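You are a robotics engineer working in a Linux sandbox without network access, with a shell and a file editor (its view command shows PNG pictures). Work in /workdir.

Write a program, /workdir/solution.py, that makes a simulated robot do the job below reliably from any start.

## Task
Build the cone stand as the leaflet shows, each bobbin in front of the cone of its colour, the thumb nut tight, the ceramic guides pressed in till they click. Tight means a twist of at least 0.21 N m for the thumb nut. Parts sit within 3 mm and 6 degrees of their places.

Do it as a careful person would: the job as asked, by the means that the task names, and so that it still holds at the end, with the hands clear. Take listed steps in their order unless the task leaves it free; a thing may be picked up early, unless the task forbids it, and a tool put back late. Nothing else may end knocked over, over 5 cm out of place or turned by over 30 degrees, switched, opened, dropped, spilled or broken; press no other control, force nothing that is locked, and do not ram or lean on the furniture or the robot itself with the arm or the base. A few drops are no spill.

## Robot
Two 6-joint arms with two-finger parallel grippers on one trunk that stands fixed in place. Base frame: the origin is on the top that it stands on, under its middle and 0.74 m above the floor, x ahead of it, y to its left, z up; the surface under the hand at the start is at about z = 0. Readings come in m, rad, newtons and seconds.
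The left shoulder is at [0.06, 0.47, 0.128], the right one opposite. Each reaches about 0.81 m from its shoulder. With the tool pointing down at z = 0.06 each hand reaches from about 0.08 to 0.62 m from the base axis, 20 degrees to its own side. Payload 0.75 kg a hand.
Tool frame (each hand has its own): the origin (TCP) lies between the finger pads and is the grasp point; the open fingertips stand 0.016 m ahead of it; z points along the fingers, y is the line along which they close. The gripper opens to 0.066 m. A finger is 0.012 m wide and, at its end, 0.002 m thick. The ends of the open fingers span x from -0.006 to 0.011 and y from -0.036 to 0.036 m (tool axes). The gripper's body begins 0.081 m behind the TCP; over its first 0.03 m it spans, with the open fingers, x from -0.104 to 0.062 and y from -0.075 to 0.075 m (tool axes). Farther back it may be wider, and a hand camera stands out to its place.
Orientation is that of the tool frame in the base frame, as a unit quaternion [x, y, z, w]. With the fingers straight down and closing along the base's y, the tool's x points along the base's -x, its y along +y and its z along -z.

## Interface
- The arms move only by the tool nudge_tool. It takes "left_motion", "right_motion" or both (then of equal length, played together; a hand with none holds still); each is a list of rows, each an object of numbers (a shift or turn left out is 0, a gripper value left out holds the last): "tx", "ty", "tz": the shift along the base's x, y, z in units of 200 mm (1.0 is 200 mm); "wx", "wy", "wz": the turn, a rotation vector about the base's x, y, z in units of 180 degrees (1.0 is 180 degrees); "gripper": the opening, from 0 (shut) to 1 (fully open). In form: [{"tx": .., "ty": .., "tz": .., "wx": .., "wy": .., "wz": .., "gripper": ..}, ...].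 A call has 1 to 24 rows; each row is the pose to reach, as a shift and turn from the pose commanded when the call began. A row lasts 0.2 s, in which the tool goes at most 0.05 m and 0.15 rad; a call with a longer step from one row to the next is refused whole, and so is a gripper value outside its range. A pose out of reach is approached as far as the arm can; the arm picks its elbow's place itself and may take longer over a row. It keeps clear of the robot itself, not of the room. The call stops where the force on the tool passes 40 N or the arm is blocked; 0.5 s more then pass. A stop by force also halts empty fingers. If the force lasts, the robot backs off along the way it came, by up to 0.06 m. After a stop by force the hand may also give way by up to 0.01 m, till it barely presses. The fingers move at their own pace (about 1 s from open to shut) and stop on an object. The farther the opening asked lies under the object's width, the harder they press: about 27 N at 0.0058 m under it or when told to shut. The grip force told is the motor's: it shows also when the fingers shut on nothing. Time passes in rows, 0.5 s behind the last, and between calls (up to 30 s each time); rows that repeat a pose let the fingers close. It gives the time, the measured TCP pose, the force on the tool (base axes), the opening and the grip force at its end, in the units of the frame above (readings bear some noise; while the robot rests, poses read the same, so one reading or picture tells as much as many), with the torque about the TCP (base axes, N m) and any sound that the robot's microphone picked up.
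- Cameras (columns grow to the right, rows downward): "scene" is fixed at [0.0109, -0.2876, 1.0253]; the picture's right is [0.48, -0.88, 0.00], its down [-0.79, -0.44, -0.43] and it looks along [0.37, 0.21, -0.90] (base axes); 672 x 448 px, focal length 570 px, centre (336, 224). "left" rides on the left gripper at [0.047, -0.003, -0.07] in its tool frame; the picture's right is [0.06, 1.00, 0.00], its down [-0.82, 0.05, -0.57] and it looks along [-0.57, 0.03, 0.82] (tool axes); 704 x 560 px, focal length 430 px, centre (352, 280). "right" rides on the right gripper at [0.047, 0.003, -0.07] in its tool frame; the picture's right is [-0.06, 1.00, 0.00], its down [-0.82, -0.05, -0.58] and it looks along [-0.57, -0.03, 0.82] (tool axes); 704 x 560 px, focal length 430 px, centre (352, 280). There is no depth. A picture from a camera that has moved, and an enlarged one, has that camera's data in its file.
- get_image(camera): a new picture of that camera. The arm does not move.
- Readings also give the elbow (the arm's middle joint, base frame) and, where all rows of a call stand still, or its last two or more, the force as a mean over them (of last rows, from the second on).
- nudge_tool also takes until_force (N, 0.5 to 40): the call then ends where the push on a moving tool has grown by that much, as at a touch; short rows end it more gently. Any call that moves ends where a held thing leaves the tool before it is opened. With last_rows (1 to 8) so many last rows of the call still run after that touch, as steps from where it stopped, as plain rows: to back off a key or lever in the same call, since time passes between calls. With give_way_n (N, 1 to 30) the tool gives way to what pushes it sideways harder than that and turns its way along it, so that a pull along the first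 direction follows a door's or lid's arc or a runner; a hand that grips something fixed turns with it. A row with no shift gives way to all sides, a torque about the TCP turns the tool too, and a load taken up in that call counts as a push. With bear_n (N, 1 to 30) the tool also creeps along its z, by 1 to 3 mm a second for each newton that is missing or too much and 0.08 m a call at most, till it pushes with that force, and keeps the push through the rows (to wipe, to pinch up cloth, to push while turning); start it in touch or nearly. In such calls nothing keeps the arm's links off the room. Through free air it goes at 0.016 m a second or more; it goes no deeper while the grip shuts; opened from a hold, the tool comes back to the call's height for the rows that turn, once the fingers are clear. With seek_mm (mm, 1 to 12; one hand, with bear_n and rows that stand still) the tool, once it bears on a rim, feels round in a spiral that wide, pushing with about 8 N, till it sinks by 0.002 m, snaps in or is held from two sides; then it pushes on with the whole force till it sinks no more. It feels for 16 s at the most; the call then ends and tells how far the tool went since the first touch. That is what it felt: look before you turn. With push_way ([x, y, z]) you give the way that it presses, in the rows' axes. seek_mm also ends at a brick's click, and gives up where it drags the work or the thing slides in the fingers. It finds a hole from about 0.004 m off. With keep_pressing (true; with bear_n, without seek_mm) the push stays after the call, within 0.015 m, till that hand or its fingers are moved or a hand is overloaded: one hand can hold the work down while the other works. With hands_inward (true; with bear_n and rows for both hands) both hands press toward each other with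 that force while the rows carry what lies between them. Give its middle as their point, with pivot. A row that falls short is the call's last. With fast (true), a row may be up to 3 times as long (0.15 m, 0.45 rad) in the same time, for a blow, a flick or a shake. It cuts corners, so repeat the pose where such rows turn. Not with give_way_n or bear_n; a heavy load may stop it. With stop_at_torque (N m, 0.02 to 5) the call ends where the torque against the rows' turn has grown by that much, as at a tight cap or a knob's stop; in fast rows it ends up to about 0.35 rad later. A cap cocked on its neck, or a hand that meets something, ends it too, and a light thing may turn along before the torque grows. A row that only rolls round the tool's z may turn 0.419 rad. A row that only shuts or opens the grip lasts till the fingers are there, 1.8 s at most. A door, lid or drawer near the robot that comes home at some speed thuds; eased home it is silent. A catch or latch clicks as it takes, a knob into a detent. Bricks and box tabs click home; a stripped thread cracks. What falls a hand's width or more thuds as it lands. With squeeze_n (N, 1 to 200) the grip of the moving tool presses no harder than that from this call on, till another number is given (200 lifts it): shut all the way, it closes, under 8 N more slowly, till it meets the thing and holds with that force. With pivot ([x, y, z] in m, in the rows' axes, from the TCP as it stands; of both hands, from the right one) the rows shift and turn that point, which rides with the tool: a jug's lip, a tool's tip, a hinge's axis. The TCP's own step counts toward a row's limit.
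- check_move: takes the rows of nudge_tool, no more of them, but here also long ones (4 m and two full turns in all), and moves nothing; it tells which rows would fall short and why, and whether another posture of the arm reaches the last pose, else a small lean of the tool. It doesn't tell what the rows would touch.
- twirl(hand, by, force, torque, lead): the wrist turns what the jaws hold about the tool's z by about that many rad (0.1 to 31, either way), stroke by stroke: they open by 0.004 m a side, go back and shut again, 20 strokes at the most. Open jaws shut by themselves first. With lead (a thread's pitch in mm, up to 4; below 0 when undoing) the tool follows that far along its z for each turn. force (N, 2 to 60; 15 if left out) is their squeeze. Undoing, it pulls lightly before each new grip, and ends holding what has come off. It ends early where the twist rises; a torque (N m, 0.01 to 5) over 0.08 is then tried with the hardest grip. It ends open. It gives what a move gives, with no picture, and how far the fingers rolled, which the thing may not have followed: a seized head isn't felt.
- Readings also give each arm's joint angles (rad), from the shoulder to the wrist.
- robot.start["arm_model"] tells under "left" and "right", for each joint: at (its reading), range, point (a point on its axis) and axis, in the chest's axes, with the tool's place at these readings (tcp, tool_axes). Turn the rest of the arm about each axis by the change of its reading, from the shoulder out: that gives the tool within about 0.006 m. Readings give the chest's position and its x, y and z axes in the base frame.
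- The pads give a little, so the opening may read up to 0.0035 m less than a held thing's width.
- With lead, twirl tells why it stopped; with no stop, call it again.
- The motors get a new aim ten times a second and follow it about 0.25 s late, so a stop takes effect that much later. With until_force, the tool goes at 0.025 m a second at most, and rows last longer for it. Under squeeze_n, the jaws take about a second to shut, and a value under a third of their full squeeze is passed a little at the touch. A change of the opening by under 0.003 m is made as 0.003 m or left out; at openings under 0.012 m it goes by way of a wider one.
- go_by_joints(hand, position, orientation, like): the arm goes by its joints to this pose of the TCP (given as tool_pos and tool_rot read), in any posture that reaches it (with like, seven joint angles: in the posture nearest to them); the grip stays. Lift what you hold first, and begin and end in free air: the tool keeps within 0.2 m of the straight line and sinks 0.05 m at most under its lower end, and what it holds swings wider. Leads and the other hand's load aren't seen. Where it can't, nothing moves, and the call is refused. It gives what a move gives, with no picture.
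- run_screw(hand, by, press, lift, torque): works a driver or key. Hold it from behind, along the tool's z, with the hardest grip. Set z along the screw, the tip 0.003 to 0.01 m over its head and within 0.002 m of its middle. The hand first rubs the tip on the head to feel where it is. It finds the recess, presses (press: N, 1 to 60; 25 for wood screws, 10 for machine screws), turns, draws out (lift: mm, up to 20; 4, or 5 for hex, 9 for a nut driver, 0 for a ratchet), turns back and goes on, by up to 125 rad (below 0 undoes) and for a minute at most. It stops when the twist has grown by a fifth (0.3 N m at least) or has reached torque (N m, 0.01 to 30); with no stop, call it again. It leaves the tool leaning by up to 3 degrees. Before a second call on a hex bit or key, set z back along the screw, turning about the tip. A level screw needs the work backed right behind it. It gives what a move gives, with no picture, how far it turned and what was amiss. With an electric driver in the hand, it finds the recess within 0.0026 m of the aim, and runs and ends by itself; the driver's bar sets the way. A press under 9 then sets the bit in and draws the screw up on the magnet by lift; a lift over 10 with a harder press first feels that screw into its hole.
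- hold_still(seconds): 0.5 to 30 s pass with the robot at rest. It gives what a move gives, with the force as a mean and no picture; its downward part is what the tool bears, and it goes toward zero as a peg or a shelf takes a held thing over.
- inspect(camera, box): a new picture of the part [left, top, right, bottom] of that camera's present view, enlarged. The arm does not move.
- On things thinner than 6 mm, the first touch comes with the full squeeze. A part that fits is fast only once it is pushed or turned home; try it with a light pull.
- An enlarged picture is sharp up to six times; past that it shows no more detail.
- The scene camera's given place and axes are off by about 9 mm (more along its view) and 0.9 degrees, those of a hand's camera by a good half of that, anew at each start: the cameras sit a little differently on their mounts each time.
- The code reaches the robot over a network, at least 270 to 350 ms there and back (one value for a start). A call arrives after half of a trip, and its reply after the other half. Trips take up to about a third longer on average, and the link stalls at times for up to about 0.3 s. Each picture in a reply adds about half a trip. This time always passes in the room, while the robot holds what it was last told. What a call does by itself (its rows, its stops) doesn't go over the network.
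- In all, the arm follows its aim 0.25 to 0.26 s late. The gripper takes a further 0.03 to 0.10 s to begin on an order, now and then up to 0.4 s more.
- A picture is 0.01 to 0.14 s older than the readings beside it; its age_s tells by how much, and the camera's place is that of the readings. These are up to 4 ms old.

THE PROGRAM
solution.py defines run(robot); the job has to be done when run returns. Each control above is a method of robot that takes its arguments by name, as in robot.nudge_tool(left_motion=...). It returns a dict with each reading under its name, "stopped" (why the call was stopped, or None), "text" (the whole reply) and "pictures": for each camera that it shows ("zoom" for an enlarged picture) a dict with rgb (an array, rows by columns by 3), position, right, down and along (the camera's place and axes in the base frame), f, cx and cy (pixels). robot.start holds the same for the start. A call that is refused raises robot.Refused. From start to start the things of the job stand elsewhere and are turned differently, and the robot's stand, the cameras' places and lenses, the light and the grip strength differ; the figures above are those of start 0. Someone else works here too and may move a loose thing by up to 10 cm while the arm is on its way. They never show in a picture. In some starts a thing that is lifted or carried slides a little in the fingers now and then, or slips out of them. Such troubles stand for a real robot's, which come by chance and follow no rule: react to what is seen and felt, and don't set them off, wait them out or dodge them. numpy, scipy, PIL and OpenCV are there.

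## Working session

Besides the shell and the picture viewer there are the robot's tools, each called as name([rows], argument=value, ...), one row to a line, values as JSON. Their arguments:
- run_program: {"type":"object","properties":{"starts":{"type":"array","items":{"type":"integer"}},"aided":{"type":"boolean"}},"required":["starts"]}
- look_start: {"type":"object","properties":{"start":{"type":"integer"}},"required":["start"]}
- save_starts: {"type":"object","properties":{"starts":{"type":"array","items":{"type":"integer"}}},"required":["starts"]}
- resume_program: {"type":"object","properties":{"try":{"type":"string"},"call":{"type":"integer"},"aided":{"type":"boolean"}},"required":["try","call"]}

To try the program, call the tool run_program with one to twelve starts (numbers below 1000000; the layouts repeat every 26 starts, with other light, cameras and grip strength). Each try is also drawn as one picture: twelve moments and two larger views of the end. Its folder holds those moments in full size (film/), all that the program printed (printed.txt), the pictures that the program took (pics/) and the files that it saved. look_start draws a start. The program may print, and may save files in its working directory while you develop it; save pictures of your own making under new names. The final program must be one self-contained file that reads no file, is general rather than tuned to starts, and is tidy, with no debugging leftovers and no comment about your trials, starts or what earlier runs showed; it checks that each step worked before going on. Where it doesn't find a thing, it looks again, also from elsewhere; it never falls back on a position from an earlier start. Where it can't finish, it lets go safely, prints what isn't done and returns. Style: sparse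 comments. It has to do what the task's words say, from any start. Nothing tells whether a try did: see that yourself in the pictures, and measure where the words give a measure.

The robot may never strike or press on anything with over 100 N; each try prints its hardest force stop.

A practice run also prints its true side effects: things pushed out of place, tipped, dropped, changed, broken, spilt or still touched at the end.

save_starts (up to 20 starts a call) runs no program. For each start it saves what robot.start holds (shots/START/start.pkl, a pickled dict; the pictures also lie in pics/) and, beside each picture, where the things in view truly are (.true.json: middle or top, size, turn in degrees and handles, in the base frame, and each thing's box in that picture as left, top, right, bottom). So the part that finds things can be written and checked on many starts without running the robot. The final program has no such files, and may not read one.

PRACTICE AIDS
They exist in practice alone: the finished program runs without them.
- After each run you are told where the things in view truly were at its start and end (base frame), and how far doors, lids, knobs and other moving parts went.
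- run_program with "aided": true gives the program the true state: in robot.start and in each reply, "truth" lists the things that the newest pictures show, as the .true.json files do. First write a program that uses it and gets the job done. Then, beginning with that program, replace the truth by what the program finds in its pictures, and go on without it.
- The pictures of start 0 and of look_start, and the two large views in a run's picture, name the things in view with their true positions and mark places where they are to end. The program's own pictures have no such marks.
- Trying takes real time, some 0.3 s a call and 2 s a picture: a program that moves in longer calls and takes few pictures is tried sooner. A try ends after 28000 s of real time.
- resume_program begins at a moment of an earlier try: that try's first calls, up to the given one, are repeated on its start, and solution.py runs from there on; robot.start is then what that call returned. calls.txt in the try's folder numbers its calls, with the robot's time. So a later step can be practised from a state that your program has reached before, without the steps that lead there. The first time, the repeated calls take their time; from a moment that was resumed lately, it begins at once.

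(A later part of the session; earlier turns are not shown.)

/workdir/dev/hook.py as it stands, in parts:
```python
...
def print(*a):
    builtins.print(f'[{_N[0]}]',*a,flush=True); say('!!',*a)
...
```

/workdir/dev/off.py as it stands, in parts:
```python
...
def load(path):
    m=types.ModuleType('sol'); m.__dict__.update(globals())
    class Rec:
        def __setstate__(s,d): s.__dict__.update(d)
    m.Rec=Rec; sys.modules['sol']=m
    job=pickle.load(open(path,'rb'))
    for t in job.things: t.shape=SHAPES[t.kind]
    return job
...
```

```bash
cd /workdir && cat src/b_parts.py src/c_belief.py; cat dev/hook.py
```

```text
# ---------------------------------------------------------------- the kit, in mm

TRAY_TOP, PLATE_TOP = 9, 14.1
BOSSES, PINS, SOCKET = ((-68, 10), (68, 10)), ((-26, -45), (26, -45)), (0, 10)


def block(x, y, half, top):
    return Box((x - half, y - half, TRAY_TOP), (x + half, y + half, top), 0.7, (1, 0.7, 0.7))


def peg(x, y, radius, top):
    return Lathe([(0, TRAY_TOP, 0), (radius, TRAY_TOP, 0), (radius, top, 0), (0, top, 0)], (x, y, 0))


def base_shape():
    z, y, wall, hole = PLATE_TOP, SOCKET[1], 14.3, 7.3
    boss = [(5.25, z, 0), (15, z, 0.5), (13, 31.5, 0.7), (12.5, 32, 0), (5.85, 32, 0), (5.25, 31.4, 1)]
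    pin = [(0, z, 0), (2.6, z, 0.3), (2.6, 29, 0), (1.7, 30, 0.5), (0, 30, 0)]
    return Shape(Box((-120, -65, 1), (120, 65, z), 4.6, (1, 0, 0.3)),
                 *[Lathe(boss, (*at, 0)) for at in BOSSES], *[Lathe(pin, (*at, 0)) for at in PINS],
                 Box((-wall, y - wall, z), (-hole, y + wall, 42), 0.8), Box((hole, y - wall, z), (wall, y + wall, 42), 0.8),
                 Box((-hole, y - wall, z), (hole, y - hole, 42), 0.8), Box((-hole, y + hole, z), (hole, y + wall, 42), 0.8),
                 marks=[Box((-118.6, -63.6, 0), (118.6, 63.6, 1), 0, (0, 0, 0.5))])


def turned(*profile):
    return Shape(Lathe(profile))


def circle(radius, x, y, z):
    return Lathe([(radius, z, 1), (radius, z, 0)], (x, y, 0))


SHAPES = {
    'base': base_shape(),
    'left tray': Shape(Box((-120, -125, 0), (120, 125, TRAY_TOP), 1), block(0, -90, 13.6, 31), block(80, -90, 13.6, 31),
                       *[peg(x, y, 4, 14) for x, y in ((0, -5), (0, 85), (-78, 48), (-78, 105), (85, -5), (85, 85))],
                       peg(-82, -96, 12, 17), peg(-82, -18, 12, 17)),
    'right tray': Shape(Box((-125, -120, 0), (115, 120, TRAY_TOP), 1), block(75, -70, 16.6, 39),
                        block(0, 25, 9, 18), block(0, 80, 9, 18),
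                        *[Box((-100, y - 5, TRAY_TOP), (-50, y + 5, 17), 0.7) for y in (-35, 35)],
                        peg(0, -30, 2, 14), peg(0, -85, 2, 14), peg(70, 75, 3, 14), peg(70, 5, 7.5, 17)),
    'spindle': turned((0, 0, 0), (4, 0, 0.5), (5, 1, 0.5), (5, 104, 0.7), (4, 105, 1), (0, 105, 0)),
    'dish': turned((5.55, 0, 0.5), (27, 0, 0.5), (29, 2, 1), (29, 11, 1), (26.2, 11, 0.5), (26.2, 4.1, 0.3), (5.55, 4.1, 0.5)),
    'felt': turned((6.4, 0, 0), (23.3, 0, 0), (24, 0.7, 1), (24, 5.3, 1), (23.3, 6, 0.2), (6.4, 6, 0.2), (5.7, 5.3, 1), (5.7, 0.7, 0)),
    'holder': turned((6.2, 0, 0.3), (13.6, 0, 0), (14, 0.4, 1), (9.55, 35.3, 1), (8.8, 36, 0.3), (6.25, 36, 0.2), (5.5, 35.25, 1),
                     (5.5, 0.7, 0.7)),
    'cone': turned((14, 0, 0), (23, 0, 0), (25.2, 1.6, 0.5), (18.4, 69.8, 0.4), (16, 73, 0.3), (10.05, 73, 1), (9.05, 82, 1),
                   (6.3, 82, 1)),
    'bobbin': turned((3.05, 0, 0), (13, 0, 0.6), (13, 1.1, 0.4), (12.2, 1.1, 0.6), (12.2, 9.85, 0), (13, 9.85, 0.7), (13, 11, 0.7),
                     (11.7, 11, 1), (6, 11, 1), (3.05, 11, 0.7)),
    'mast': Shape(Box((-7, -7, 0), (7, 7, 200), 0.3, (1, 1, 1)), Box((-5, -5, 200), (5, 5, 207.4), 0.1, (1, 1, 0.5)),
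                  Lathe([(0, 207.4, 0), (3.9, 207.4, 0), (3.9, 223.2, 0.3), (2.95, 224.2, 1), (0, 224.2, 0)])),
    'guide arm': Shape(Box((-82, -12, 0), (82, 12, 9), 0.4, (1, 1, 1)),
                       marks=[circle(5.35, -68, 0, 9), circle(5.35, 68, 0, 9), Box((-5.7, -5.7, 9), (5.7, 5.7, 9), 0, (1, 1, 1))]),
    'washer': turned((5, 0, 0), (11.6, 0, 0), (12, 0.4, 1), (12, 3.6, 1), (11.6, 4, 0.5), (4.95, 4, 0.5), (4.5, 3.55, 1), (4.5, 0.4, 0)),
    'nut': turned((4.3, 0, 0), (10, 0, 0.5), (10, 6.4, 0), (15.9, 7, 1), (15.9, 17.6, 1), (15.3, 18.2, 0.3), (5, 18.2, 0.3), (4.3, 17.5, 1)),
    'guide': turned((2, 0, 0.5), (3.9, 0, 0.5), (4.65, 0.7, 1), (4.65, 7, 0.3), (8, 7, 1), (8, 15, 1), (7, 16, 0.4), (4, 16, 0.5),
                    (1.95, 13.1, 0.5)),
}

# Where each part belongs on its tray: kind, x, y, height of its foot, turn in degrees.
TRAYS = {
    'left tray': [('spindle', 0, -90, 9, 0), ('spindle', 80, -90, 9, 0), ('dish', 0, -5, 9, 0), ('dish', 0, 85, 9, 0),
                  ('felt', -82, -96, 17, 0), ('felt', -82, -18, 17, 0), ('holder', -78, 48, 9, 0),
                  ('holder', -78, 105, 9, 0), ('cone', 85, -5, 9, 0), ('cone', 85, 85, 9, 0)],
    'right tray': [('bobbin', 0, -30, 9, 0), ('bobbin', 0, -85, 9, 0), ('mast', 75, -70, 9, 0), ('guide arm', -75, 0, 17, 90),
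                   ('washer', 70, 5, 17, 0), ('nut', 70, 75, 9, 0), ('guide', 0, 25, 11, 0), ('guide', 0, 80, 11, 0)],
}

# Log colours beside the trays' wood: brightness, red less green, blue less green.
WOOD = np.array([5.1, 0.13, -0.31])
THREAD = {'brown': (-1.09, 0.35, -0.33), 'blue': (-1.12, -0.33, 0.61)}
COLOURS = {
    'base': {'olive': (-0.25, -0.02, -0.1)}, 'left tray': {'wood': (0, 0, 0)}, 'right tray': {'wood': (0, 0, 0)},
    'spindle': {'steel': (-0.45, -0.02, 0.08)}, 'mast': {'steel': (-0.55, -0.08, 0.14)},
    'dish': {'black': (-1.13, -0.09, 0.24)}, 'felt': {'red': (-0.8, 1.04, 0.12)}, 'holder': {'white': (-0.25, -0.04, 0.08)},
    'cone': THREAD, 'bobbin': {'brown': (-0.66, 0.16, -0.07), 'blue': (-0.62, -0.28, 0.47)},
    'guide arm': {'steel': (-0.04, -0.1, 0.22)}, 'washer': {'brass': (-0.77, 0.16, -0.56)},
    'nut': {'black': (-1.18, -0.08, 0.19)}, 'guide': {'white': (0.04, -0.06, 0.17)},
}

# The tilts, in degrees, at which a loose thing can rest.
TILTS = {'holder': (0, 97.1), 'guide': (0, 62, 90, 180), 'cone': (0, 95.5), 'spindle': (0, 90), 'mast': (0, 90),
         'dish': (0, 90, 180), 'nut': (0, 50, 90, 180), 'bobbin': (0, 90)}
# Too slender to stand free: how deep each stands in its block.
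SLENDER = {'spindle': 22, 'mast': 30}
# How far either way to try the heading of a large thing.
HEADINGS = {'base': 90, 'left tray': 30, 'right tray': 30}


# How a part is held: height of the fingertips on it, its width there, and the turn after which it repeats (0: round).
HOLDS = {'bobbin': (5, 26, 0), 'spindle': (62, 10, 0), 'dish': (6.5, 58, 0), 'felt': (3, 48, 0), 'holder': (22, 22.5, 0),
         'cone': (55, 39.8, 0), 'mast': (155, 14, 90), 'guide arm': (4, 24, 180), 'washer': (2, 24, 0), 'nut': (9, 32, 0),
         'guide': (11, 15.8, 0)}
UPTURNED = {'guide': 9, 'nut': 13, 'dish': 4.5}
SQUEEZE = {'felt': 5}
PITCH = 1.25 * MM


def resting(shape, heading, tilt, x, y, level):
    """The pose at which a shape rests on a level with its middle over x, y."""
    R = rot(EZ * heading) @ rot(EY * tilt)
    middle = R @ shape.centre
    return pose((x - middle[0], y - middle[1], level - (shape.skin @ R[2]).min()), R)


# One finger in tool axes, y counted outwards from its tip's inner face.
FINGER_BACK = ((-21, 5.4, -39.4), (-1.4, 0, 16.7), (9.3, 0, 16.7))
FINGER_FRONT = ((9.9, 0.6, 13.7), (19.4, 22.8, -35))
FINGER_OUTLINE = ((-26, 6.7, -53.4), (-1.4, 0, 16.7), (9.3, 0, 16.7), (9.9, 0.6, 13.7), (19.4, 22.8, -35), (19.4, 90, -35), (-26, 160, -53.4))
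TIP = np.array([4, 0, 15]) * MM


def finger_points(points, opening, side):
    return (np.array(points, float) + EY * opening / 2 / MM) * (1, side, 1)


def finger_shape(opening):
    return Shape(marks=[Wire(*finger_points(line, opening, side)) for line in (FINGER_BACK, FINGER_FRONT) for side in (-1, 1)])


BODY_POINTS = np.vstack([Box(low, high).skin(13 * MM) for low, high in (
    ((-38, -75, -111), (38, 75, -81)), ((-108, -28, -165), (-38, 28, -83)),
    ((30, -14, -100), (64, 14, -62)), ((-40, -45, -215), (40, 45, -111)))])
FINGER_POINTS = np.array([(x, y, 16.7 - s) for s in (0, 3, 6, 10, 15, 21, 28, 36, 45, 55, 65, 75, 85)
                          for x in spaced(-1.4 - 0.35 * s, 9.3 + 0.2 * s, 4 + s / 8)
                          for y in spaced(0.096 * s, 2 + 0.42 * s, 4 + s / 8)])


def hand_points(opening):
    """Points on the gripper in tool axes, and the room that each should be given."""
    P = np.vstack([BODY_POINTS] + [finger_points(FINGER_POINTS, opening, side) * MM for side in (-1, 1)])
    return P, np.clip(0.07 * (10 * MM - P[:, 2]), 0, 7 * MM)
# ---------------------------------------------------------------- what is believed

def doubt(shift, turn=0.0, pivot=(0, 0, 0)):
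    """The covariance of a pose that may be off by so many mm and degrees, turning about a point beside its origin."""
    L = np.diag(np.r_[np.ones(3) * shift * MM, np.ones(3) * turn * DEG])
    L[:3, 3:] = cross_matrix(pivot) @ L[3:, 3:]
    return L @ L.T


class Belief:
    """One Kalman filter over the errors of all frames: joints, hands, cameras and things."""

    def __init__(self):
        self.frames, self.P = [], np.zeros((0, 0))

    def add(self, frame):
        self.frames.append(frame)
        self.P = np.pad(self.P, (0, 6))
        return slice(len(self.P) - 6, len(self.P))

    def factor(self, H):
        """Writes the errors H x as L z with z of unit spread; G z is then the error of all frames."""
        scale = np.tile(np.repeat([1.0, 0.05], 3), len(H) // 6)[:, None]
        PH = self.P @ (H * scale).T
        value, axes = np.linalg.eigh(H * scale @ PH)
        keep = value > (0.01 * MM) ** 2
        size, axes = np.sqrt(value[keep]), axes[:, keep]
        return axes * size / scale, PH @ axes / size

    def update(self, G, z, cov):
        step = G @ z
        for frame in self.frames:
            frame.correct(step[frame.slot])
        self.P -= G @ (np.eye(len(z)) - cov) @ G.T


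class Frame:
    """A pose that rides on a parent. Its error is a shift and a turn in the parent's axes."""

    def __init__(self, belief, parent, local, cov):
        self.belief, self.slot = belief, belief.add(self)
        self.reset(parent, local, cov)

    def reset(self, parent, local, cov):
        self.parent, self.local = parent, local.copy()
        self.fade(0.0, cov)

    def fade(self, kept, cov):
        P = self.belief.P
        P[self.slot] *= kept
        P[:, self.slot] *= kept
        P[self.slot, self.slot] += cov

    def loosen(self, cov):
        self.fade(1.0, cov)

    def tie(self, M):
        """Adds M x to this frame's error."""
        P = self.belief.P
        P[self.slot] += M @ P
        P[:, self.slot] += P @ M.T

    def correct(self, step):
        self.local = shifted(self.local, step)

    @property
    def T(self):
        return self.local if self.parent is None else self.parent.T @ self.local

    def motion(self, point):
        """How a point on this frame moves and turns with the errors of all frames."""
        if self.parent is None:
            M, R = np.zeros((6, len(self.belief.P))), np.eye(3)
        else:
            M, R = self.parent.motion(point), self.parent.T[:3, :3]
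        M[:, self.slot] += np.block([[R, cross_matrix(self.T[:3, 3] - point) @ R], [0 * R, R]])
        return M

    def rides_on(self, frame):
        return self is frame or (isinstance(self.parent, Frame) and self.parent.rides_on(frame))


class Thing(Frame):
    def __init__(self, belief, kind):
        super().__init__(belief, None, np.eye(4), doubt(0))
        self.kind, self.shape = kind, SHAPES.get(kind)
        self.large = kind in ('base', 'left tray', 'right tray')
        self.known = self.fitted = self.sought = False
        self.colour = self.arm = self.home = None
        self.support = 0.0

    def put(self, T, cov, parent=None):
        self.reset(parent, T if parent is None else inv(parent.T) @ T, cov)
        self.known = True

    def at(self, x=0.0, y=0.0, z=0.0):
        return apply(self.T, np.array([x, y, z]) * MM)

    @property
    def axis(self):
        return self.T[:3, 2]

    @property
    def middle(self):
        return apply(self.T, self.shape.centre)
"""development only: logging, overlays and checkpoints"""
import os,pickle,time,sys,builtins,traceback
_LOG=open('log.txt','w')
def say(*a):
    builtins.print(*[np.round(x,2) if isinstance(x,(np.ndarray,float)) else x for x in a],file=_LOG,flush=True)
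_N=[0]
def print(*a):
    builtins.print(f'[{_N[0]}]',*a,flush=True); say('!!',*a)
class Rec:
    def __init__(s,robot): s.r=robot; s.start=robot.start; s.Refused=robot.Refused; s.n=0
    def __getattr__(s,name):
        f=getattr(s.r,name)
        def call(**k):
            r=f(**k); s.n+=1; _N[0]=s.n
            if r.get('truth'): s.truth=r['truth']
            if r['stopped'] or r.get('heard'):
                msg=f">> {name} {str(r['stopped'])[:75]} {r.get('heard')}"
                if 'torque grew' in msg or r.get('heard')=='snap': say(s.n,msg)
                else: print(msg)
            return r
        return call
    def __getstate__(s): return {'n':s.n}
    def __setstate__(s,d): s.__dict__.update(d)
def _overlay(view,fit,text):
    im=(255*(view.rgb[:,:,::-1]/255.)**.8).astype(np.uint8)
    if fit is not None and hasattr(fit,'uv'):
        for p,mm in zip(fit.uv,fit.match): cv2.circle(im,(int(p[0]*16),int(p[1]*16)),14,(0,255,0) if mm>.5 else (255,0,255),-1,cv2.LINE_AA,4)
    im=np.ascontiguousarray(im[::-1,::-1]); cv2.putText(im,text,(4,18),0,.55,(0,255,255),1,cv2.LINE_AA); return im
np.set_printoptions(linewidth=200,suppress=True)
os.makedirs('ov',exist_ok=True); os.makedirs('ck',exist_ok=True)
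def wrap_method(cls,name):
    def deco(f):
        old=getattr(cls,name); setattr(cls,name,lambda self,*a,**k:f(old,self,*a,**k))
    return deco
@wrap_method(Eyes,'__init__')
def _(old,self,robot): old(self,Rec(robot)); self.last_fit=(0,0)
@wrap_method(Eyes,'picture')
def _(old,self,arm,box=None):
    p=old(self,arm,box); self.pic=self.robot.n
    cv2.imwrite(f'ov/{self.pic:04d}.jpg',np.ascontiguousarray(p['rgb'][::-1,::-1,::-1]))
    return p
@wrap_method(Eyes,'accept')
def _(old,self,fit):
    old(self,fit); cv2.imwrite(f'ov/{self.pic:04d}.jpg',_overlay(fit.view,fit,f'{self.pic} {fit.score:.2f} z{norm(fit.z):.1f}'))
    self.last_fit=(fit.score,norm(fit.z))
@wrap_method(Eyes,'track')
def _(old,self,view,*a,**k):
    view.T=view.camera.T; vg=[f'{x.kind[0]}{self.in_view(view,x):.2f}/{self.vagueness(view,x)*1e3:.0f}' for x in self.known() if x.large and self.vagueness(view,x)>6*MM and self.in_view(view,x)>.1]
    if vg: say('     vague',*vg)
    t=time.process_time(); shown,missing=old(self,view,*a,**k)
    say(f'  [{self.pic}] track %.2f z%.1f {time.process_time()-t:.1f}s'%self.last_fit,' '.join(f'{x.kind[:4]}{x.support*100:.0f}' for x in shown),*[f'MISS {x.kind} {x.support:.2f}' for x in missing])
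    return shown,missing
@wrap_method(Eyes,'doubt_all')
def _(old,self,view,anchors,share):
    say(f'  [{self.pic}] wide try',[(a.kind,round(a.support,2)) for a in anchors],share); old(self,view,anchors,share)
@wrap_method(Eyes,'recheck')
def _(old,self,view,thing,slack):
    T=thing.local.copy(); old(self,view,thing,slack); d=gap(thing.local,T)
    if norm(d)>1e-9: say(f'  [{self.pic}] recheck moved',thing.kind,d[:3]*1e3,d[3:]/DEG,'score %.2f'%self.last_fit[0])
@wrap_method(Hunter,'trials')
def _(old,self,view,thing,guesses,slacks):
    t=time.process_time(); r=old(self,view,thing,guesses,slacks)
    say(f'   [{self.pic}] trials {thing.kind} n{len(guesses)} {time.process_time()-t:.1f}s',[(round(x[0],2),round(angle_between(x[3].bodies[0].T[:3,2],EZ)/DEG)) for x in r[:4]]); return r
@wrap_method(Hunter,'try_part')
def _(old,self,view,thing,point):
    t=time.process_time(); r=old(self,view,thing,point)
    say(f'   [{self.pic}] try_part {thing.kind} at',np.round(point*1e3),f'{time.process_time()-t:.1f}s'); return r
@wrap_method(Hunter,'hunt')
def _(old,self,view,thing,centre,radius,*a,**k):
    if not thing.large: _register(); pickle.dump((self,self.things.index(thing),centre,radius,view.T,self.arm_of(view).name,view.rgb,view.f,view.c),open(f'ck/{self.robot.n:04d}_hunt{self.things.index(thing)}.pk','wb'))
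    ok=old(self,view,thing,centre,radius,*a,**k)
    if ok: say(f'  [{self.pic}] FOUND {thing.kind}',np.round(thing.middle*1e3),'tilt',round(angle_between(thing.axis,EZ)/DEG),thing.colour)
    else: say(f'  [{self.pic}] not found {thing.kind}')
    return ok
def _register():
    import types
    m=types.ModuleType('sol'); m.__dict__.update(globals()); sys.modules['sol']=m
    for v in list(globals().values()):
        if isinstance(v,type) and v.__module__==_register.__module__: v.__module__='sol'
    return m
def checkpoint(job,name):
    _register()
    pickle.dump(job,open(f'ck/{job.robot.n:04d}_{name}.pkl','wb')); say(f'== checkpoint {name} call {job.robot.n} cpu {time.process_time():.0f} {time.strftime("%H:%M:%S")}')
def restore(robot,path):
    _register(); job=pickle.load(open(path,'rb')); n=job.robot.n
    job.robot=Rec(robot); job.robot.n=_N[0]=n
    for a in job.arms: a.robot=job.robot
    for t in job.things: t.shape=SHAPES[t.kind]
    return job
@wrap_method(Planner,'choose')
def _(old,self,part,seat,f):
    t=time.process_time(); r=old(self,part,seat,f); h=r[1][0]
    say(f'plan {part.kind} {r[0].name} {type(r[2]).__name__} tilt {np.arctan2(-h[2,0],-h[2,2])/DEG:.0f} take {heading_of(part.T@h)/DEG:.0f} at',np.round(part.middle*1e3),f'{time.process_time()-t:.1f}s')
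    return r
@wrap_method(Arm,'go')
def _(old,self,goal,*a,**k):
    s=old(self,goal,*a,**k); d=gap(self.tool,goal)
    say(f'      {self.robot.n} go miss {np.round(d[:3]*1e3,1)} {np.round(d[3:]/DEG,1)} F {np.round(self.force)} {np.round(self.opening*1e3,1)}'); return s
@wrap_method(Arm,'grip')
def _(old,self,*a,**k):
    old(self,*a,**k); say(f'  {self.robot.n} grip {self.opening*1e3:.1f}')
@wrap_method(Seat,'offset')
def _(old,self,part):
    o=old(self,part); say(f'    off {np.round(o*1e3,1)} tilt {angle_between(part.axis,self.at()[:3,2])/DEG:.1f}'); return o
@wrap_method(Job,'turn_nut')
def _(old,self,arm,*a,**k):
    s=old(self,arm,*a,**k); say(f'    turn q5 {arm.q[5]:.2f} twist {arm.twist:.2f}'); return s
@wrap_method(Job,'tighten')
def _(old,self,arm):
    f=arm.follow; L=[]
    def g(*a,**k):
        r=f(*a,**k); L.append(f'{arm.q[5]:.2f}:{-arm.twist:.2f}'); return r
    arm.follow=g
    try: return old(self,arm)
    finally: del arm.follow; say('    tighten',*L)
@wrap_method(Job,'screw_down')
def _(old,self,*a,**k):
    s=old(self,*a,**k); print(f'twist {s:.2f}'); return s
@wrap_method(Job,'step')
def _(old,self,kind,side):
    checkpoint(self,f'{kind}{side}'.replace(' ','')); old(self,kind,side)
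@wrap_method(Job,'place_base')
def _(old,self):
    checkpoint(self,'base'); old(self); say('base',self.base.T[:3,3]*1e3,yaw_of(self.base.T)/DEG,self.base_cost(self.base.T))
@wrap_method(Job,'square_up')
def _(old,self):
    checkpoint(self,'square'); old(self)
@wrap_method(Job,'view_of')
def _(old,self,*a,**k):
    v=old(self,*a,**k)
    if not getattr(self,'todo',1): print('skew %.1f'%(wrap(yaw_of(inv(self.base.T)@self.placed['guide arm',0].T),np.pi)/DEG))
    return v
@wrap_method(Job,'audit')
def _(old,self):
    old(self); checkpoint(self,'end')
    for (kind,side),p in self.placed.items():
        d=inv(self.base.T)@p.T; say('final',kind,side,np.round(d[:3,3]*1e3,1),'tilt %.1f yaw %.1f'%(angle_between(d[:3,2],EZ)/DEG,yaw_of(d)/DEG))
@wrap_method(Handler,'glance')
def _(old,self,arm,thing,*a):
    try: old(self,arm,thing,*a)
    except Trouble:
        _register(); pickle.dump(self,open(f'ck/{self.robot.n:04d}_failed.pkl','wb')); raise
def resume(robot,path):
    job=restore(robot,path)
    try:
        if path.endswith('base.pkl'): job.place_base()
        job.build()
    except (Trouble,Lost) as trouble: print(f'Stopped: {trouble}')
    job.withdraw(); print('undone',job.faults,job.todo)
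```

```bash
cd /workdir && ls shots | head -40 | tr '\n' ' '; ls shots/0 shots/0/pics; python3 - <<'E'
import json,glob
for s in range(26):
    for f in sorted(glob.glob(f'/workdir/shots/{s}/pics/*scene*.true.json')):
        d=json.load(open(f))
        if s==0: print(json.dumps(d)[:1500])
E
```

```text
0 1 10 11 12 13 14 15 16 17 18 19 2 20 21 22 23 24 25 26 27 28 29 3 30 31 4 5 6 7 8 9 shots/0:
pics
start.pkl

shots/0/pics:
000_left.json
000_left.png
000_left.true.json
000_right.json
000_right.png
000_right.true.json
000_scene.json
000_scene.png
000_scene.true.json
{"time_s": 0.0, "things": [{"name": "cone stand base", "centre": [0.331, -0.147, 0.021], "size": [0.24, 0.13, 0.042], "yaw": 31.0, "tilt": 0, "foot_top_z": [0.0, 0.042], "box": [319, 224, 395, 348]}, {"name": "square mast", "centre": [0.448, -0.493, 0.121], "size": [0.014, 0.014, 0.225], "yaw": -92.0, "tilt": 0, "foot_top_z": [0.009, 0.234], "box": [553, 271, 608, 315]}, {"name": "spindle", "centre": [0.331, 0.044, 0.062], "size": [0.01, 0.01, 0.105], "yaw": 81.0, "tilt": 0, "foot_top_z": [0.009, 0.114], "box": [260, 212, 270, 235]}, {"name": "cone dish", "centre": [0.358, 0.217, 0.015], "size": [0.058, 0.058, 0.011], "yaw": 81.0, "tilt": 0, "foot_top_z": [0.009, 0.02], "box": [187, 174, 217, 201]}, {"name": "felt pad", "centre": [0.261, 0.127, 0.02], "size": [0.048, 0.048, 0.006], "yaw": 81.0, "tilt": 0, "foot_top_z": [0.017, 0.023], "box": [199, 233, 224, 257]}, {"name": "cone holder", "centre": [0.26, 0.252, 0.027], "size": [0.028, 0.028, 0.036], "yaw": 110.0, "tilt": 0, "foot_top_z": [0.009, 0.045], "box": [149, 208, 167, 226]}, {"name": "brown thread cone", "centre": [0.428, 0.115, 0.05], "size": [0.05, 0.05, 0.082], "yaw": 81.0, "tilt": 0, "foot_top_z": [0.009, 0.091], "box": [250, 169, 276, 193]},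 {"name": "large brown bobbin", "centre": [0.391, -0.52, 0.015], "size": [0.026, 0.026, 0.011], "yaw": 176.0, "tilt": 0, "foot_top_z": [0.009, 0.02], "box": [549, 340, 566, 356]}, {"name": "spindle", "centre": [0.411, 0.031, 0.062], "size": [0.01, 0.01, 0.105], "yaw": 81.0, "t
```

```bash
cd /workdir && cat src/e_arm.py; cat dev/cones.py; cat dev/off.py
```

```text
# ---------------------------------------------------------------- arms

class Trouble(Exception):
    """A step did not go as planned."""


class NoWay(Trouble):
    """A move cannot be made; nothing has moved."""


class Lost(Exception):
    """The job cannot go on."""


class Lag:
    """Learns by how much each joint trails its aim: an offset of the command, each joint's sag and its friction."""

    OFFSET = np.repeat([5 * MM, 0.012], 3) ** 2
    SAG = (np.array([2, 10, 5, 3, 4, 2]) * 1e-3) ** 2
    FRICTION = (np.array([1, 5, 2, 1, 1, 1]) * 1e-3) ** 2

    def __init__(self):
        self.x = np.r_[np.zeros(12), np.array([2.5, 17, 7, 2, 4, 3]) * 1e-3]
        self.P = np.diag(np.r_[self.OFFSET, self.SAG, self.FRICTION])

    @staticmethod
    def terms(T, J, way):
        inverse = np.linalg.inv(J)
        return np.hstack([inverse[:, :3], inverse[:, 3:] @ T[:3, :3], np.eye(6), np.diag(way)])

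    def lead(self, T, J, way):
        return self.terms(T, J, way) @ self.x

    def wander(self, share):
        self.P += share * np.diag(np.r_[np.zeros(6), self.SAG, 0.5 * self.FRICTION])

    def restart(self):
        """After a stop the robot's command is the measured pose."""
        self.x[:6] = self.P[:6] = self.P[:, :6] = 0
        self.P[:6, :6] = 0.3 * np.diag(self.OFFSET)
        self.wander(0.5)

    def learn(self, T, J, way, trailed, stuck):
        H, scatter = self.terms(T, J, way), np.linalg.inv(J) * np.repeat([0.7 * MM, 0.005], 3)
        noise = scatter @ scatter.T + np.diag((0.3 * self.x[12:] * stuck) ** 2)
        gain = self.P @ H.T @ np.linalg.inv(H @ self.P @ H.T + noise)
        self.x += gain @ np.clip(trailed - H @ self.x, -0.03, 0.03)
        self.x[12:] = np.clip(self.x[12:], 1e-3, 0.03)
        self.P -= gain @ H @ self.P


class Arm(Frame):
    """One arm. Its error as a frame is that of its joint readings; `hand` takes up what these don't explain."""

    JOINTS = [0, 1, 3, 4, 5, 6]
    FULL = 0.066
    ERRORS = np.array([2, 1, 1, 5, 2.2, 3]) * DEG
    SLACK = doubt(0.8, 0.15)

    def __init__(self, robot, belief, name):
        self.robot, self.name = robot, name
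        model, chest = robot.start['arm_model'][name], np.array(robot.start['chest position'])
        self.limits = np.array(model['range'])[self.JOINTS]
        self.points = np.array(model['point'])[self.JOINTS] + chest
        self.axes = unit(np.array(model['axis'])[self.JOINTS])
        self.home = pose(model['tcp'] + chest, Rotation.from_matrix(np.transpose(model['tool_axes'])).as_matrix())
        self.q = self.q_home = np.array(model['at'])[self.JOINTS]
        self.shoulder = self.points[1]
        self.offset, self.lag = np.zeros(6), Lag()
        J = self.jacobian(self.q)[:3]
        self.prior = np.linalg.inv(np.diag(1 / self.ERRORS ** 2) + J.T @ J / (6.5 * MM) ** 2)
        super().__init__(belief, None, np.eye(4), self.prior)
        self.mount = inv(self.home) @ camera_pose(robot.start['pictures'][name])
        self.hand = Frame(belief, self, np.eye(4), self.SLACK)
        along = np.r_[self.mount[:3, 2] * 7 * MM, 0, 0, 0]
        self.camera = Frame(belief, self.hand, self.mount, doubt(4, 0.5) + np.outer(along, along))
        self.fingers = Thing(belief, 'fingers')
        self.fingers.put(self.hand.T, doubt(0.3, 0.2), self.hand)
        self.load, self.parked, self.clicked = None, False, False
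        self.read(robot.start)
        self.command = self.fk(self.q)

    @property
    def T(self):
        return self.fk(self.q + self.offset)

    @property
    def tool(self):
        return self.hand.T

    def motion(self, point):
        M = np.zeros((6, len(self.belief.P)))
        M[:, self.slot] = self.jacobian(self.q + self.offset, point)
        return M

    def correct(self, step):
        self.offset = self.offset + step

    def chain(self, q):
        T, origins, axes = np.eye(4), [], []
        for p, a, turn in zip(self.points, self.axes, q - self.q_home):
            origins.append(T[:3, :3] @ p + T[:3, 3])
            axes.append(T[:3, :3] @ a)
            R = rot(a * turn)
            T = T @ pose(p - R @ p, R)
        return T @ self.home, np.array(origins), np.array(axes)

    def fk(self, q):
        return self.chain(q)[0]

    def tool_at(self, q):
        return self.fk(q + self.offset) @ self.hand.local

    def jacobian(self, q, point=None):
        T, origins, axes = self.chain(q)
        return np.vstack([np.cross(axes, (T[:3, 3] if point is None else point) - origins).T, axes.T])

    def ik(self, T, q):
        for _ in range(25):
            now, origins, axes = self.chain(q)
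            e = gap(T, now)
            if norm(e) < 1e-5:
                return q
            J = np.vstack([np.cross(axes, now[:3, 3] - origins).T, axes.T])
            step = np.linalg.solve(J.T @ J + 1e-5 * np.eye(6), J.T @ e)
            q = q + step * min(1, 0.5 / norm(step))
        return None

    def stretch(self, T):
        """How far the wrist stands from the shoulder."""
        return norm(T[:3, 3] - 0.2 * T[:3, 2] - self.shoulder)

    def bearing(self, point):
        return float(np.arctan2(point[1] - self.shoulder[1], point[0] - self.shoulder[0]))

    def joints_for(self, T, seed=None):
        """The readings at which the tool truly stands at T, or None where it can't."""
        if self.stretch(T) > 0.592:
            return None
        if seed is None:
            seed = np.array([0, 0.2, 1.2, 0, 1.7, 0])
            seed[0] = self.q_home[0] + self.axes[0, 2] * (self.bearing(T[:3, 3] - 0.2 * T[:3, 2]) - self.bearing(self.home[:3, 3]))
            now, _, axes = self.chain(seed)
            seed[5] = rotvec(turn_onto(T[:3, 2], now[:3, 2]) @ T[:3, :3] @ now[:3, :3].T) @ axes[5]
        q = self.ik(T @ inv(self.hand.local), seed + self.offset)
        if q is None:
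            return None
        q = q - self.offset
        low, high = self.limits[:, 0] + 0.05, self.limits[:, 1] - 0.05
        low[2], high[2], low[4] = 0.4, 2.7, 0.25
        return q if (q > low).all() and (q < high).all() else None

    def line(self, goal, q=None, step=0.03, turn=0.1):
        """Joint readings along a straight line to the goal, or None where it leaves the arm's reach."""
        q = self.q if q is None else q
        start, path = self.tool_at(q), []
        d = gap(goal, start)
        n = int(max(1, np.ceil(norm(d[:3]) / step), np.ceil(norm(d[3:]) / turn)))
        for i in range(1, n + 1):
            q = self.joints_for(shifted(start, d * i / n), q)
            if q is None:
                return None
            path.append(q)
        return path

    def stand_at(self, q):
        kept = np.exp(-norm(q - self.q) / 0.8 - 0.003)
        self.hand.local = shifted(np.eye(4), gap(self.hand.local, np.eye(4)) * kept)
        self.hand.fade(kept, (1 - kept ** 2) * self.SLACK)
        self.q = q

    def read(self, reply):
        key = self.name + '_'
        T = pose(reply[key + 'tool_pos'], Rotation.from_quat(reply[key + 'tool_rot']).as_matrix())
        coarse = np.array(reply[key + 'joint angles'])[self.JOINTS]
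        weight = np.r_[np.full(3, 1 / 0.1e-3), np.full(3, 1 / 0.7e-3)]
        J = self.jacobian(coarse) * weight[:, None]
        self.stand_at(coarse + np.linalg.solve(J.T @ J + np.eye(6) / 1e-3 ** 2, J.T @ (gap(T, self.fk(coarse)) * weight)))
        self.opening = reply[key + 'opening']
        self.force = np.array(reply.get(key + 'mean force', reply[key + 'ft_force']))
        self.twist = float(np.array(reply[key + 'torque']) @ T[:3, 2])
        self.clicked |= any(word in str(reply.get('heard')) for word in ('snap', 'click'))

    def view(self, picture):
        q = self.ik(camera_pose(picture) @ inv(self.mount), self.q)
        self.stand_at(self.q if q is None else q)
        self.fingers.shape = finger_shape(self.opening)
        return View(picture, self.camera)

    def hide_fingers(self, view):
        mask = np.zeros((view.h, view.w), np.uint8)
        for side in (-1, 1):
            uv = view.project(apply(self.fingers.T, finger_points(FINGER_OUTLINE, self.opening, side) * MM))
            cv2.fillPoly(mask, [np.rint(uv).astype(np.int32)], 1)
            cv2.polylines(mask, [np.rint(uv).astype(np.int32)], True, 1, int(3 + view.f / 70))
        view.blocked = mask > 0
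        return view

    def send(self, aims, grip=None, **options):
        """Plays joint aims as rows. Returns why it stopped, or None."""
        poses, last = [], self.command
        for q in aims:
            T = self.fk(q)
            d = gap(T, last)
            n = int(max(1, np.ceil(norm(d[:3]) / 0.049), np.ceil(norm(d[3:]) / 0.147)))
            poses += [shifted(last, d * i / n) for i in range(1, n + 1)]
            last = T
        while poses:
            rows = []
            for T in poses[:24]:
                d = gap(T, self.command)
                if rows and norm(d[3:]) > 2.9:
                    break
                rows.append(dict(zip(('tx', 'ty', 'tz', 'wx', 'wy', 'wz'), map(float, np.r_[d[:3] / 0.2, d[3:] / np.pi]))))
                if grip is not None:
                    rows[-1]['gripper'] = float(np.clip(grip / self.FULL, 0, 1))
            stopped = self.play(rows, poses[len(rows) - 1], **options)
            poses = poses[len(rows):]
            if stopped:
                return stopped
        return None

    def play(self, rows, command, **options):
        try:
            reply = self.robot.nudge_tool(**{self.name + '_motion': rows}, **options)
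        except self.robot.Refused as refusal:
            raise Trouble(f'a move of the {self.name} arm was refused: {refusal}')
        self.read(reply)
        self.command, self.parked = command, False
        if reply['stopped']:
            self.command = self.fk(self.q)
            self.lag.restart()
        return reply['stopped']

    def swing(self, q):
        """Lets the robot find its own way by the joints."""
        T = self.fk(q)
        try:
            self.read(self.robot.go_by_joints(hand=self.name, position=T[:3, 3].tolist(), like=np.insert(q, 2, 0).tolist(),
                                              orientation=Rotation.from_matrix(T[:3, :3]).as_quat().tolist()))
        except self.robot.Refused as refusal:
            raise Trouble(f'the {self.name} arm is stuck: {refusal}')
        self.command = self.fk(self.q)
        self.lag.restart()

    def grip(self, opening, **options):
        self.play([{'gripper': float(np.clip(opening / self.FULL, 0, 1))}] * 2, self.command, **options)

    def holds(self, part):
        give = 9 if part.kind in SQUEEZE else 4.5
        return -give < self.opening / MM - HOLDS[part.kind][1] < 3.5

    def led(self, q, way):
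        return q + self.lag.lead(self.fk(q), self.jacobian(q), way)

    def follow(self, path, grip=None, learn=True, idle=0.0, **options):
        """Follows joint readings, leading each joint by its lag, but for those that turn less than `idle` in all.
        Learns from the move unless it is one in touch."""
        aims, way, before = [], np.zeros(6), self.q
        busy = np.ptp([before] + path, axis=0) >= idle
        for q0, q in zip([before] + path, path):
            way = np.where(busy & (np.abs(q - q0) > 2e-4), np.clip((q - q0) / 1.5e-3, -1, 1), way)
            aims.append(self.led(q, way))
        stopped = self.send(aims + [aims[-1], self.led(path[-1], 0.5 * way)], grip, **options)
        self.lag.wander(0.015 + 0.3 * min(norm((self.q - before)[:5]), 1.5))
        if learn and not stopped:
            stuck = np.abs(self.q - before) < 1e-3
            self.lag.learn(self.fk(self.q), self.jacobian(self.q), way, aims[-1] - self.q, stuck)
        if self.load and ('left the tool' in str(stopped) or not self.holds(self.load)):
            raise Trouble(f'the {self.load.kind} slipped in the fingers')
        return stopped

    def go(self, goal, step=0.03, learn=True):
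        path = self.line(goal, step=step, turn=3.3 * step)
        if path is None:
            raise NoWay(f'the {self.name} arm cannot reach {np.round(goal[:3, 3], 3)}')
        stopped = self.follow(path, learn=learn)
        if stopped and learn:
            raise Trouble(f'the {self.name} hand met something')
        return stopped

    def settle(self, goal, across=0.8 * MM, tries=4):
        for _ in range(tries):
            d = gap(goal, self.tool)
            if norm(d[:2]) < across and abs(d[2]) < 1.5 * across and norm(d[3:]) < 0.8 * DEG:
                break
            self.go(goal, 0.015)
exec(open('/workdir/dev/off.py').read())
import re
for d in sorted(sum((glob.glob(f'/workdir/runs/{r}_*') for r in sys.argv[1:]),[])):
    e=glob.glob(f'{d}/ck/*_end.pkl')
    if not e: continue
    E=load(e[0]); out=[]
    for s,n in ((0,'cone1'),(1,'mast0')):
        J=load(glob.glob(f'{d}/ck/*_{n}.pkl')[0]); nom=np.r_[BOSSES[s],42]
        f=lambda J:(inv(J.base.T)@J.placed['cone',s].T)[:3,3]*1e3-nom
        A=J.left; H=rot(EZ*heading_of(A.tool)).T@J.base.T[:3,:3]
        m=apply(inv(E.base.T),E.placed['cone',s].at(z=41))*1e3-nom
        out.append(f'{np.round(H@f(J),1)} -> {np.round(H@f(E),1)} |{norm(m[:2]):.1f}|')
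    print(d[-3:],*out,sep='   ')
exec(open('/workdir/dev/vis.py').read())
import types
def load(path):
    m=types.ModuleType('sol'); m.__dict__.update(globals())
    class Rec:
        def __setstate__(s,d): s.__dict__.update(d)
    m.Rec=Rec; sys.modules['sol']=m
    job=pickle.load(open(path,'rb'))
    for t in job.things: t.shape=SHAPES[t.kind]
    return job
def picture(path):
    p=json.load(open(path[:-4]+'.json')); p['rgb']=cv2.imread(path)[:,:,::-1].copy(); return p
def pic_of(run,call):
    calls=[int(l.split()[0]) for l in open(f'/workdir/runs/{run}/calls.txt') if 'get_image' in l or 'inspect' in l]
    pics=sorted(glob.glob(f'/workdir/runs/{run}/pics/*.png'),key=lambda p:int(p.split('/')[-1].split('_')[0]))[3:]
    return pics[calls.index(call)]
def hunt_state(path):
    m=types.ModuleType('sol'); m.__dict__.update(globals())
    class Rec:
        def __setstate__(s,d): s.__dict__.update(d)
    m.Rec=Rec; sys.modules['sol']=m
    J,i,centre,radius,T,name,rgb,f,c=pickle.load(open(path,'rb'))
    for t in J.things: t.shape=SHAPES[t.kind]
    A=getattr(J,name); v=A.hide_fingers(View({'rgb':rgb,'f':f,'cx':c[0]+.5,'cy':c[1]+.5},A.camera))
    return J,A,J.things[i],centre,radius,v
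def pic_of(run,call):
    calls=[int(l.split()[0]) for l in open(f'/workdir/runs/{run}/calls.txt') if 'get_image' in l or 'inspect' in l]
    pics=sorted(glob.glob(f'/workdir/runs/{run}/pics/*.png'),key=lambda p:int(p.split('/')[-1].split('_')[0]))
    return pics[calls.index(call)-len(calls)]
```

```bash
cd /workdir && export OMP_NUM_THREADS=1 && python3 - <<'E'
import json,glob
for s in range(26):
    for f in sorted(glob.glob(f'/workdir/shots/{s}/pics/*.true.json')):
        d=json.load(open(f))
        for t in d['things']:
            if 'leaf' in t['name'] or 'sheet' in t['name'] or 'instr' in t['name']: print(s,f[-20:],t)
E
python3 dev/cones.py 052 055; ls runs/055_start307/pics | head -3; ls runs/055_start307
```

```text
262   [-0.1 -0.3  0.6] -> [ 0.1 -0.3  0.3] |0.3|   [ 0.4 -0.2  0.8] -> [ 1.  -0.5  0.2] |1.0|
265   [-0.3 -0.   0.7] -> [-0.   0.   0.2] |0.1|   [-0.2  0.1  0.3] -> [ 0.  -0.2  0.2] |0.3|
266   [ 0.1 -0.8  0.4] -> [ 0.4 -0.7  0.3] |0.8|   [ 1.2 -0.3  0.6] -> [ 1.3 -0.5  0.3] |1.4|
267   [-0.3  1.   0.7] -> [0.2 0.7 0.5] |0.7|   [0.4 0.7 1.1] -> [0.4 0.9 0.3] |1.0|
268   [ 0.1 -0.7  1. ] -> [ 0.4 -0.8  0.3] |1.0|   [0.4 0.6 0.7] -> [0.3 0.2 0.3] |0.2|
271   [0.3 1.  1. ] -> [0.5 1.1 0.4] |1.3|   [0.2 1.  0.8] -> [0.6 1.  0.3] |1.1|
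272   [-0.5  0.5  0.4] -> [-0.6  0.4  0.4] |0.7|   [-0.1  0.7  0.7] -> [0.3 0.8 0.3] |0.8|
275   [0.3 1.3 0.9] -> [0.6 1.4 0.2] |1.6|   [-0.4  0.   0.8] -> [ 0.1 -0.7  0.2] |0.5|
276   [ 0.7 -0.4  0.9] -> [ 0.9 -0.6  0.7] |1.1|   [-0.3 -0.2  0.7] -> [-0.2  0.   0.4] |0.2|
279   [-0.4  0.3  0.9] -> [-0.6  0.2  0.2] |0.6|   [-0.   0.3  1. ] -> [0.3 0.  0.5] |0.3|
282   [ 0.3 -0.4  0.8] -> [ 0.4 -0.9  0.7] |1.0|   [-0.1 -0.1  0.9] -> [ 0.4 -0.1  0.5] |0.3|
284   [0.3 0.7 0.6] -> [0.8 0.3 0.2] |0.8|   [ 0.7 -0.2  0.7] -> [ 1.  -0.   0.3] |0.9|
286   [-0.7 -0.9  0.4] -> [-0.7 -0.9  0.1] |1.1|   [0.8 1.  0.3] -> [1.  1.  0.1] |1.3|
287   [0.1 0.5 0.7] -> [0.3 0.1 0.7] |0.3|   [-0.8  1.4  0.8] -> [-0.6  1.3  0.4] |1.5|
289   [ 0.6 -0.2  0.9] -> [ 0.8 -0.5  0.3] |0.8|   [ 0.4 -0.4  0.8] -> [ 0.8 -0.5  0.5] |0.8|
290   [0.6 0.  0.7] -> [1.2 0.  0.4] |1.3|   [ 1.5 -0.2  0.7] -> [ 2.3 -0.2  0.3] |2.3|
295   [ 0.2 -0.1  0.9] -> [ 0.1 -0.5  0.4] |0.4|   [0.3 1.  0.7] -> [0.4 1.  0.2] |1.0|
296   [-0.4 -1.6  0.9] -> [-0.6 -1.6  0.1] |1.7|   [-0.  -1.   0.2] -> [-0.1 -1.3  0. ] |1.3|
299   [-0.2 -0.   0.6] -> [-0.2 -0.2  0.6] |0.3|   [ 0.8 -0.9  0.6] -> [ 0.9 -0.7  0.2] |1.2|
300   [0.2 0.4 0.6] -> [0.5 0.5 0.3] |0.7|   [0.5 0.2 0.9] -> [1.2 0.  0.2] |1.2|
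303   [0.5 0.4 0.4] -> [0.3 0.4 0.1] |0.4|   [ 0.1 -0.7  0.8] -> [ 0.5 -0.7  0.6] |0.8|
304   [0.9 0.3 1.1] -> [1.5 0.1 0.7] |1.4|   [0.8 0.  1.2] -> [1.2 0.2 0.6] |1.2|
309   [1.3 0.1 0.7] -> [1.5 0.3 0.1] |1.7|   [0.5 0.9 0.5] -> [1.1 0.6 0.1] |1.3|
000_left.json
000_left.png
000_right.json
calls.txt
ck
film
film.png
log.txt
ov
pics
printed.txt
solution.py
```

View /workdir/start0/pics/000_scene.png

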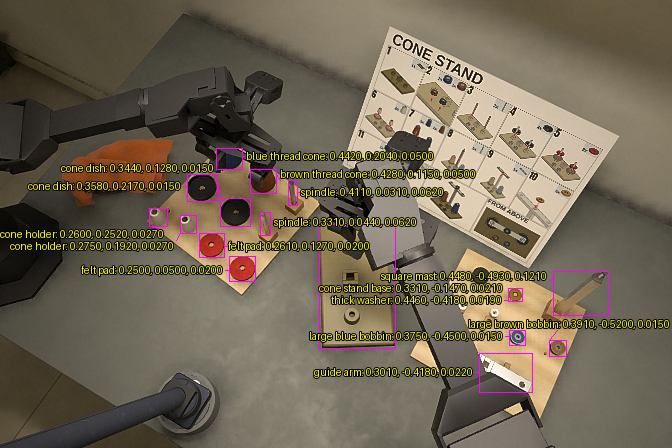

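```bash
cd /workdir && python3 - <<'E'
import cv2,numpy as np
ims=[cv2.resize(cv2.imread(f'shots/{s}/pics/000_scene.png'),(336,224),interpolation=cv2.INTER_AREA) for s in range(30)]
for i,im in enumerate(ims): cv2.putText(im,str(i),(4,18),0,.6,(0,255,255),2)
cv2.imwrite('v/a.png',np.vstack([np.hstack(ims[i:i+5]) for i in range(0,30,5)]))
E
```

```text
(no output)
```

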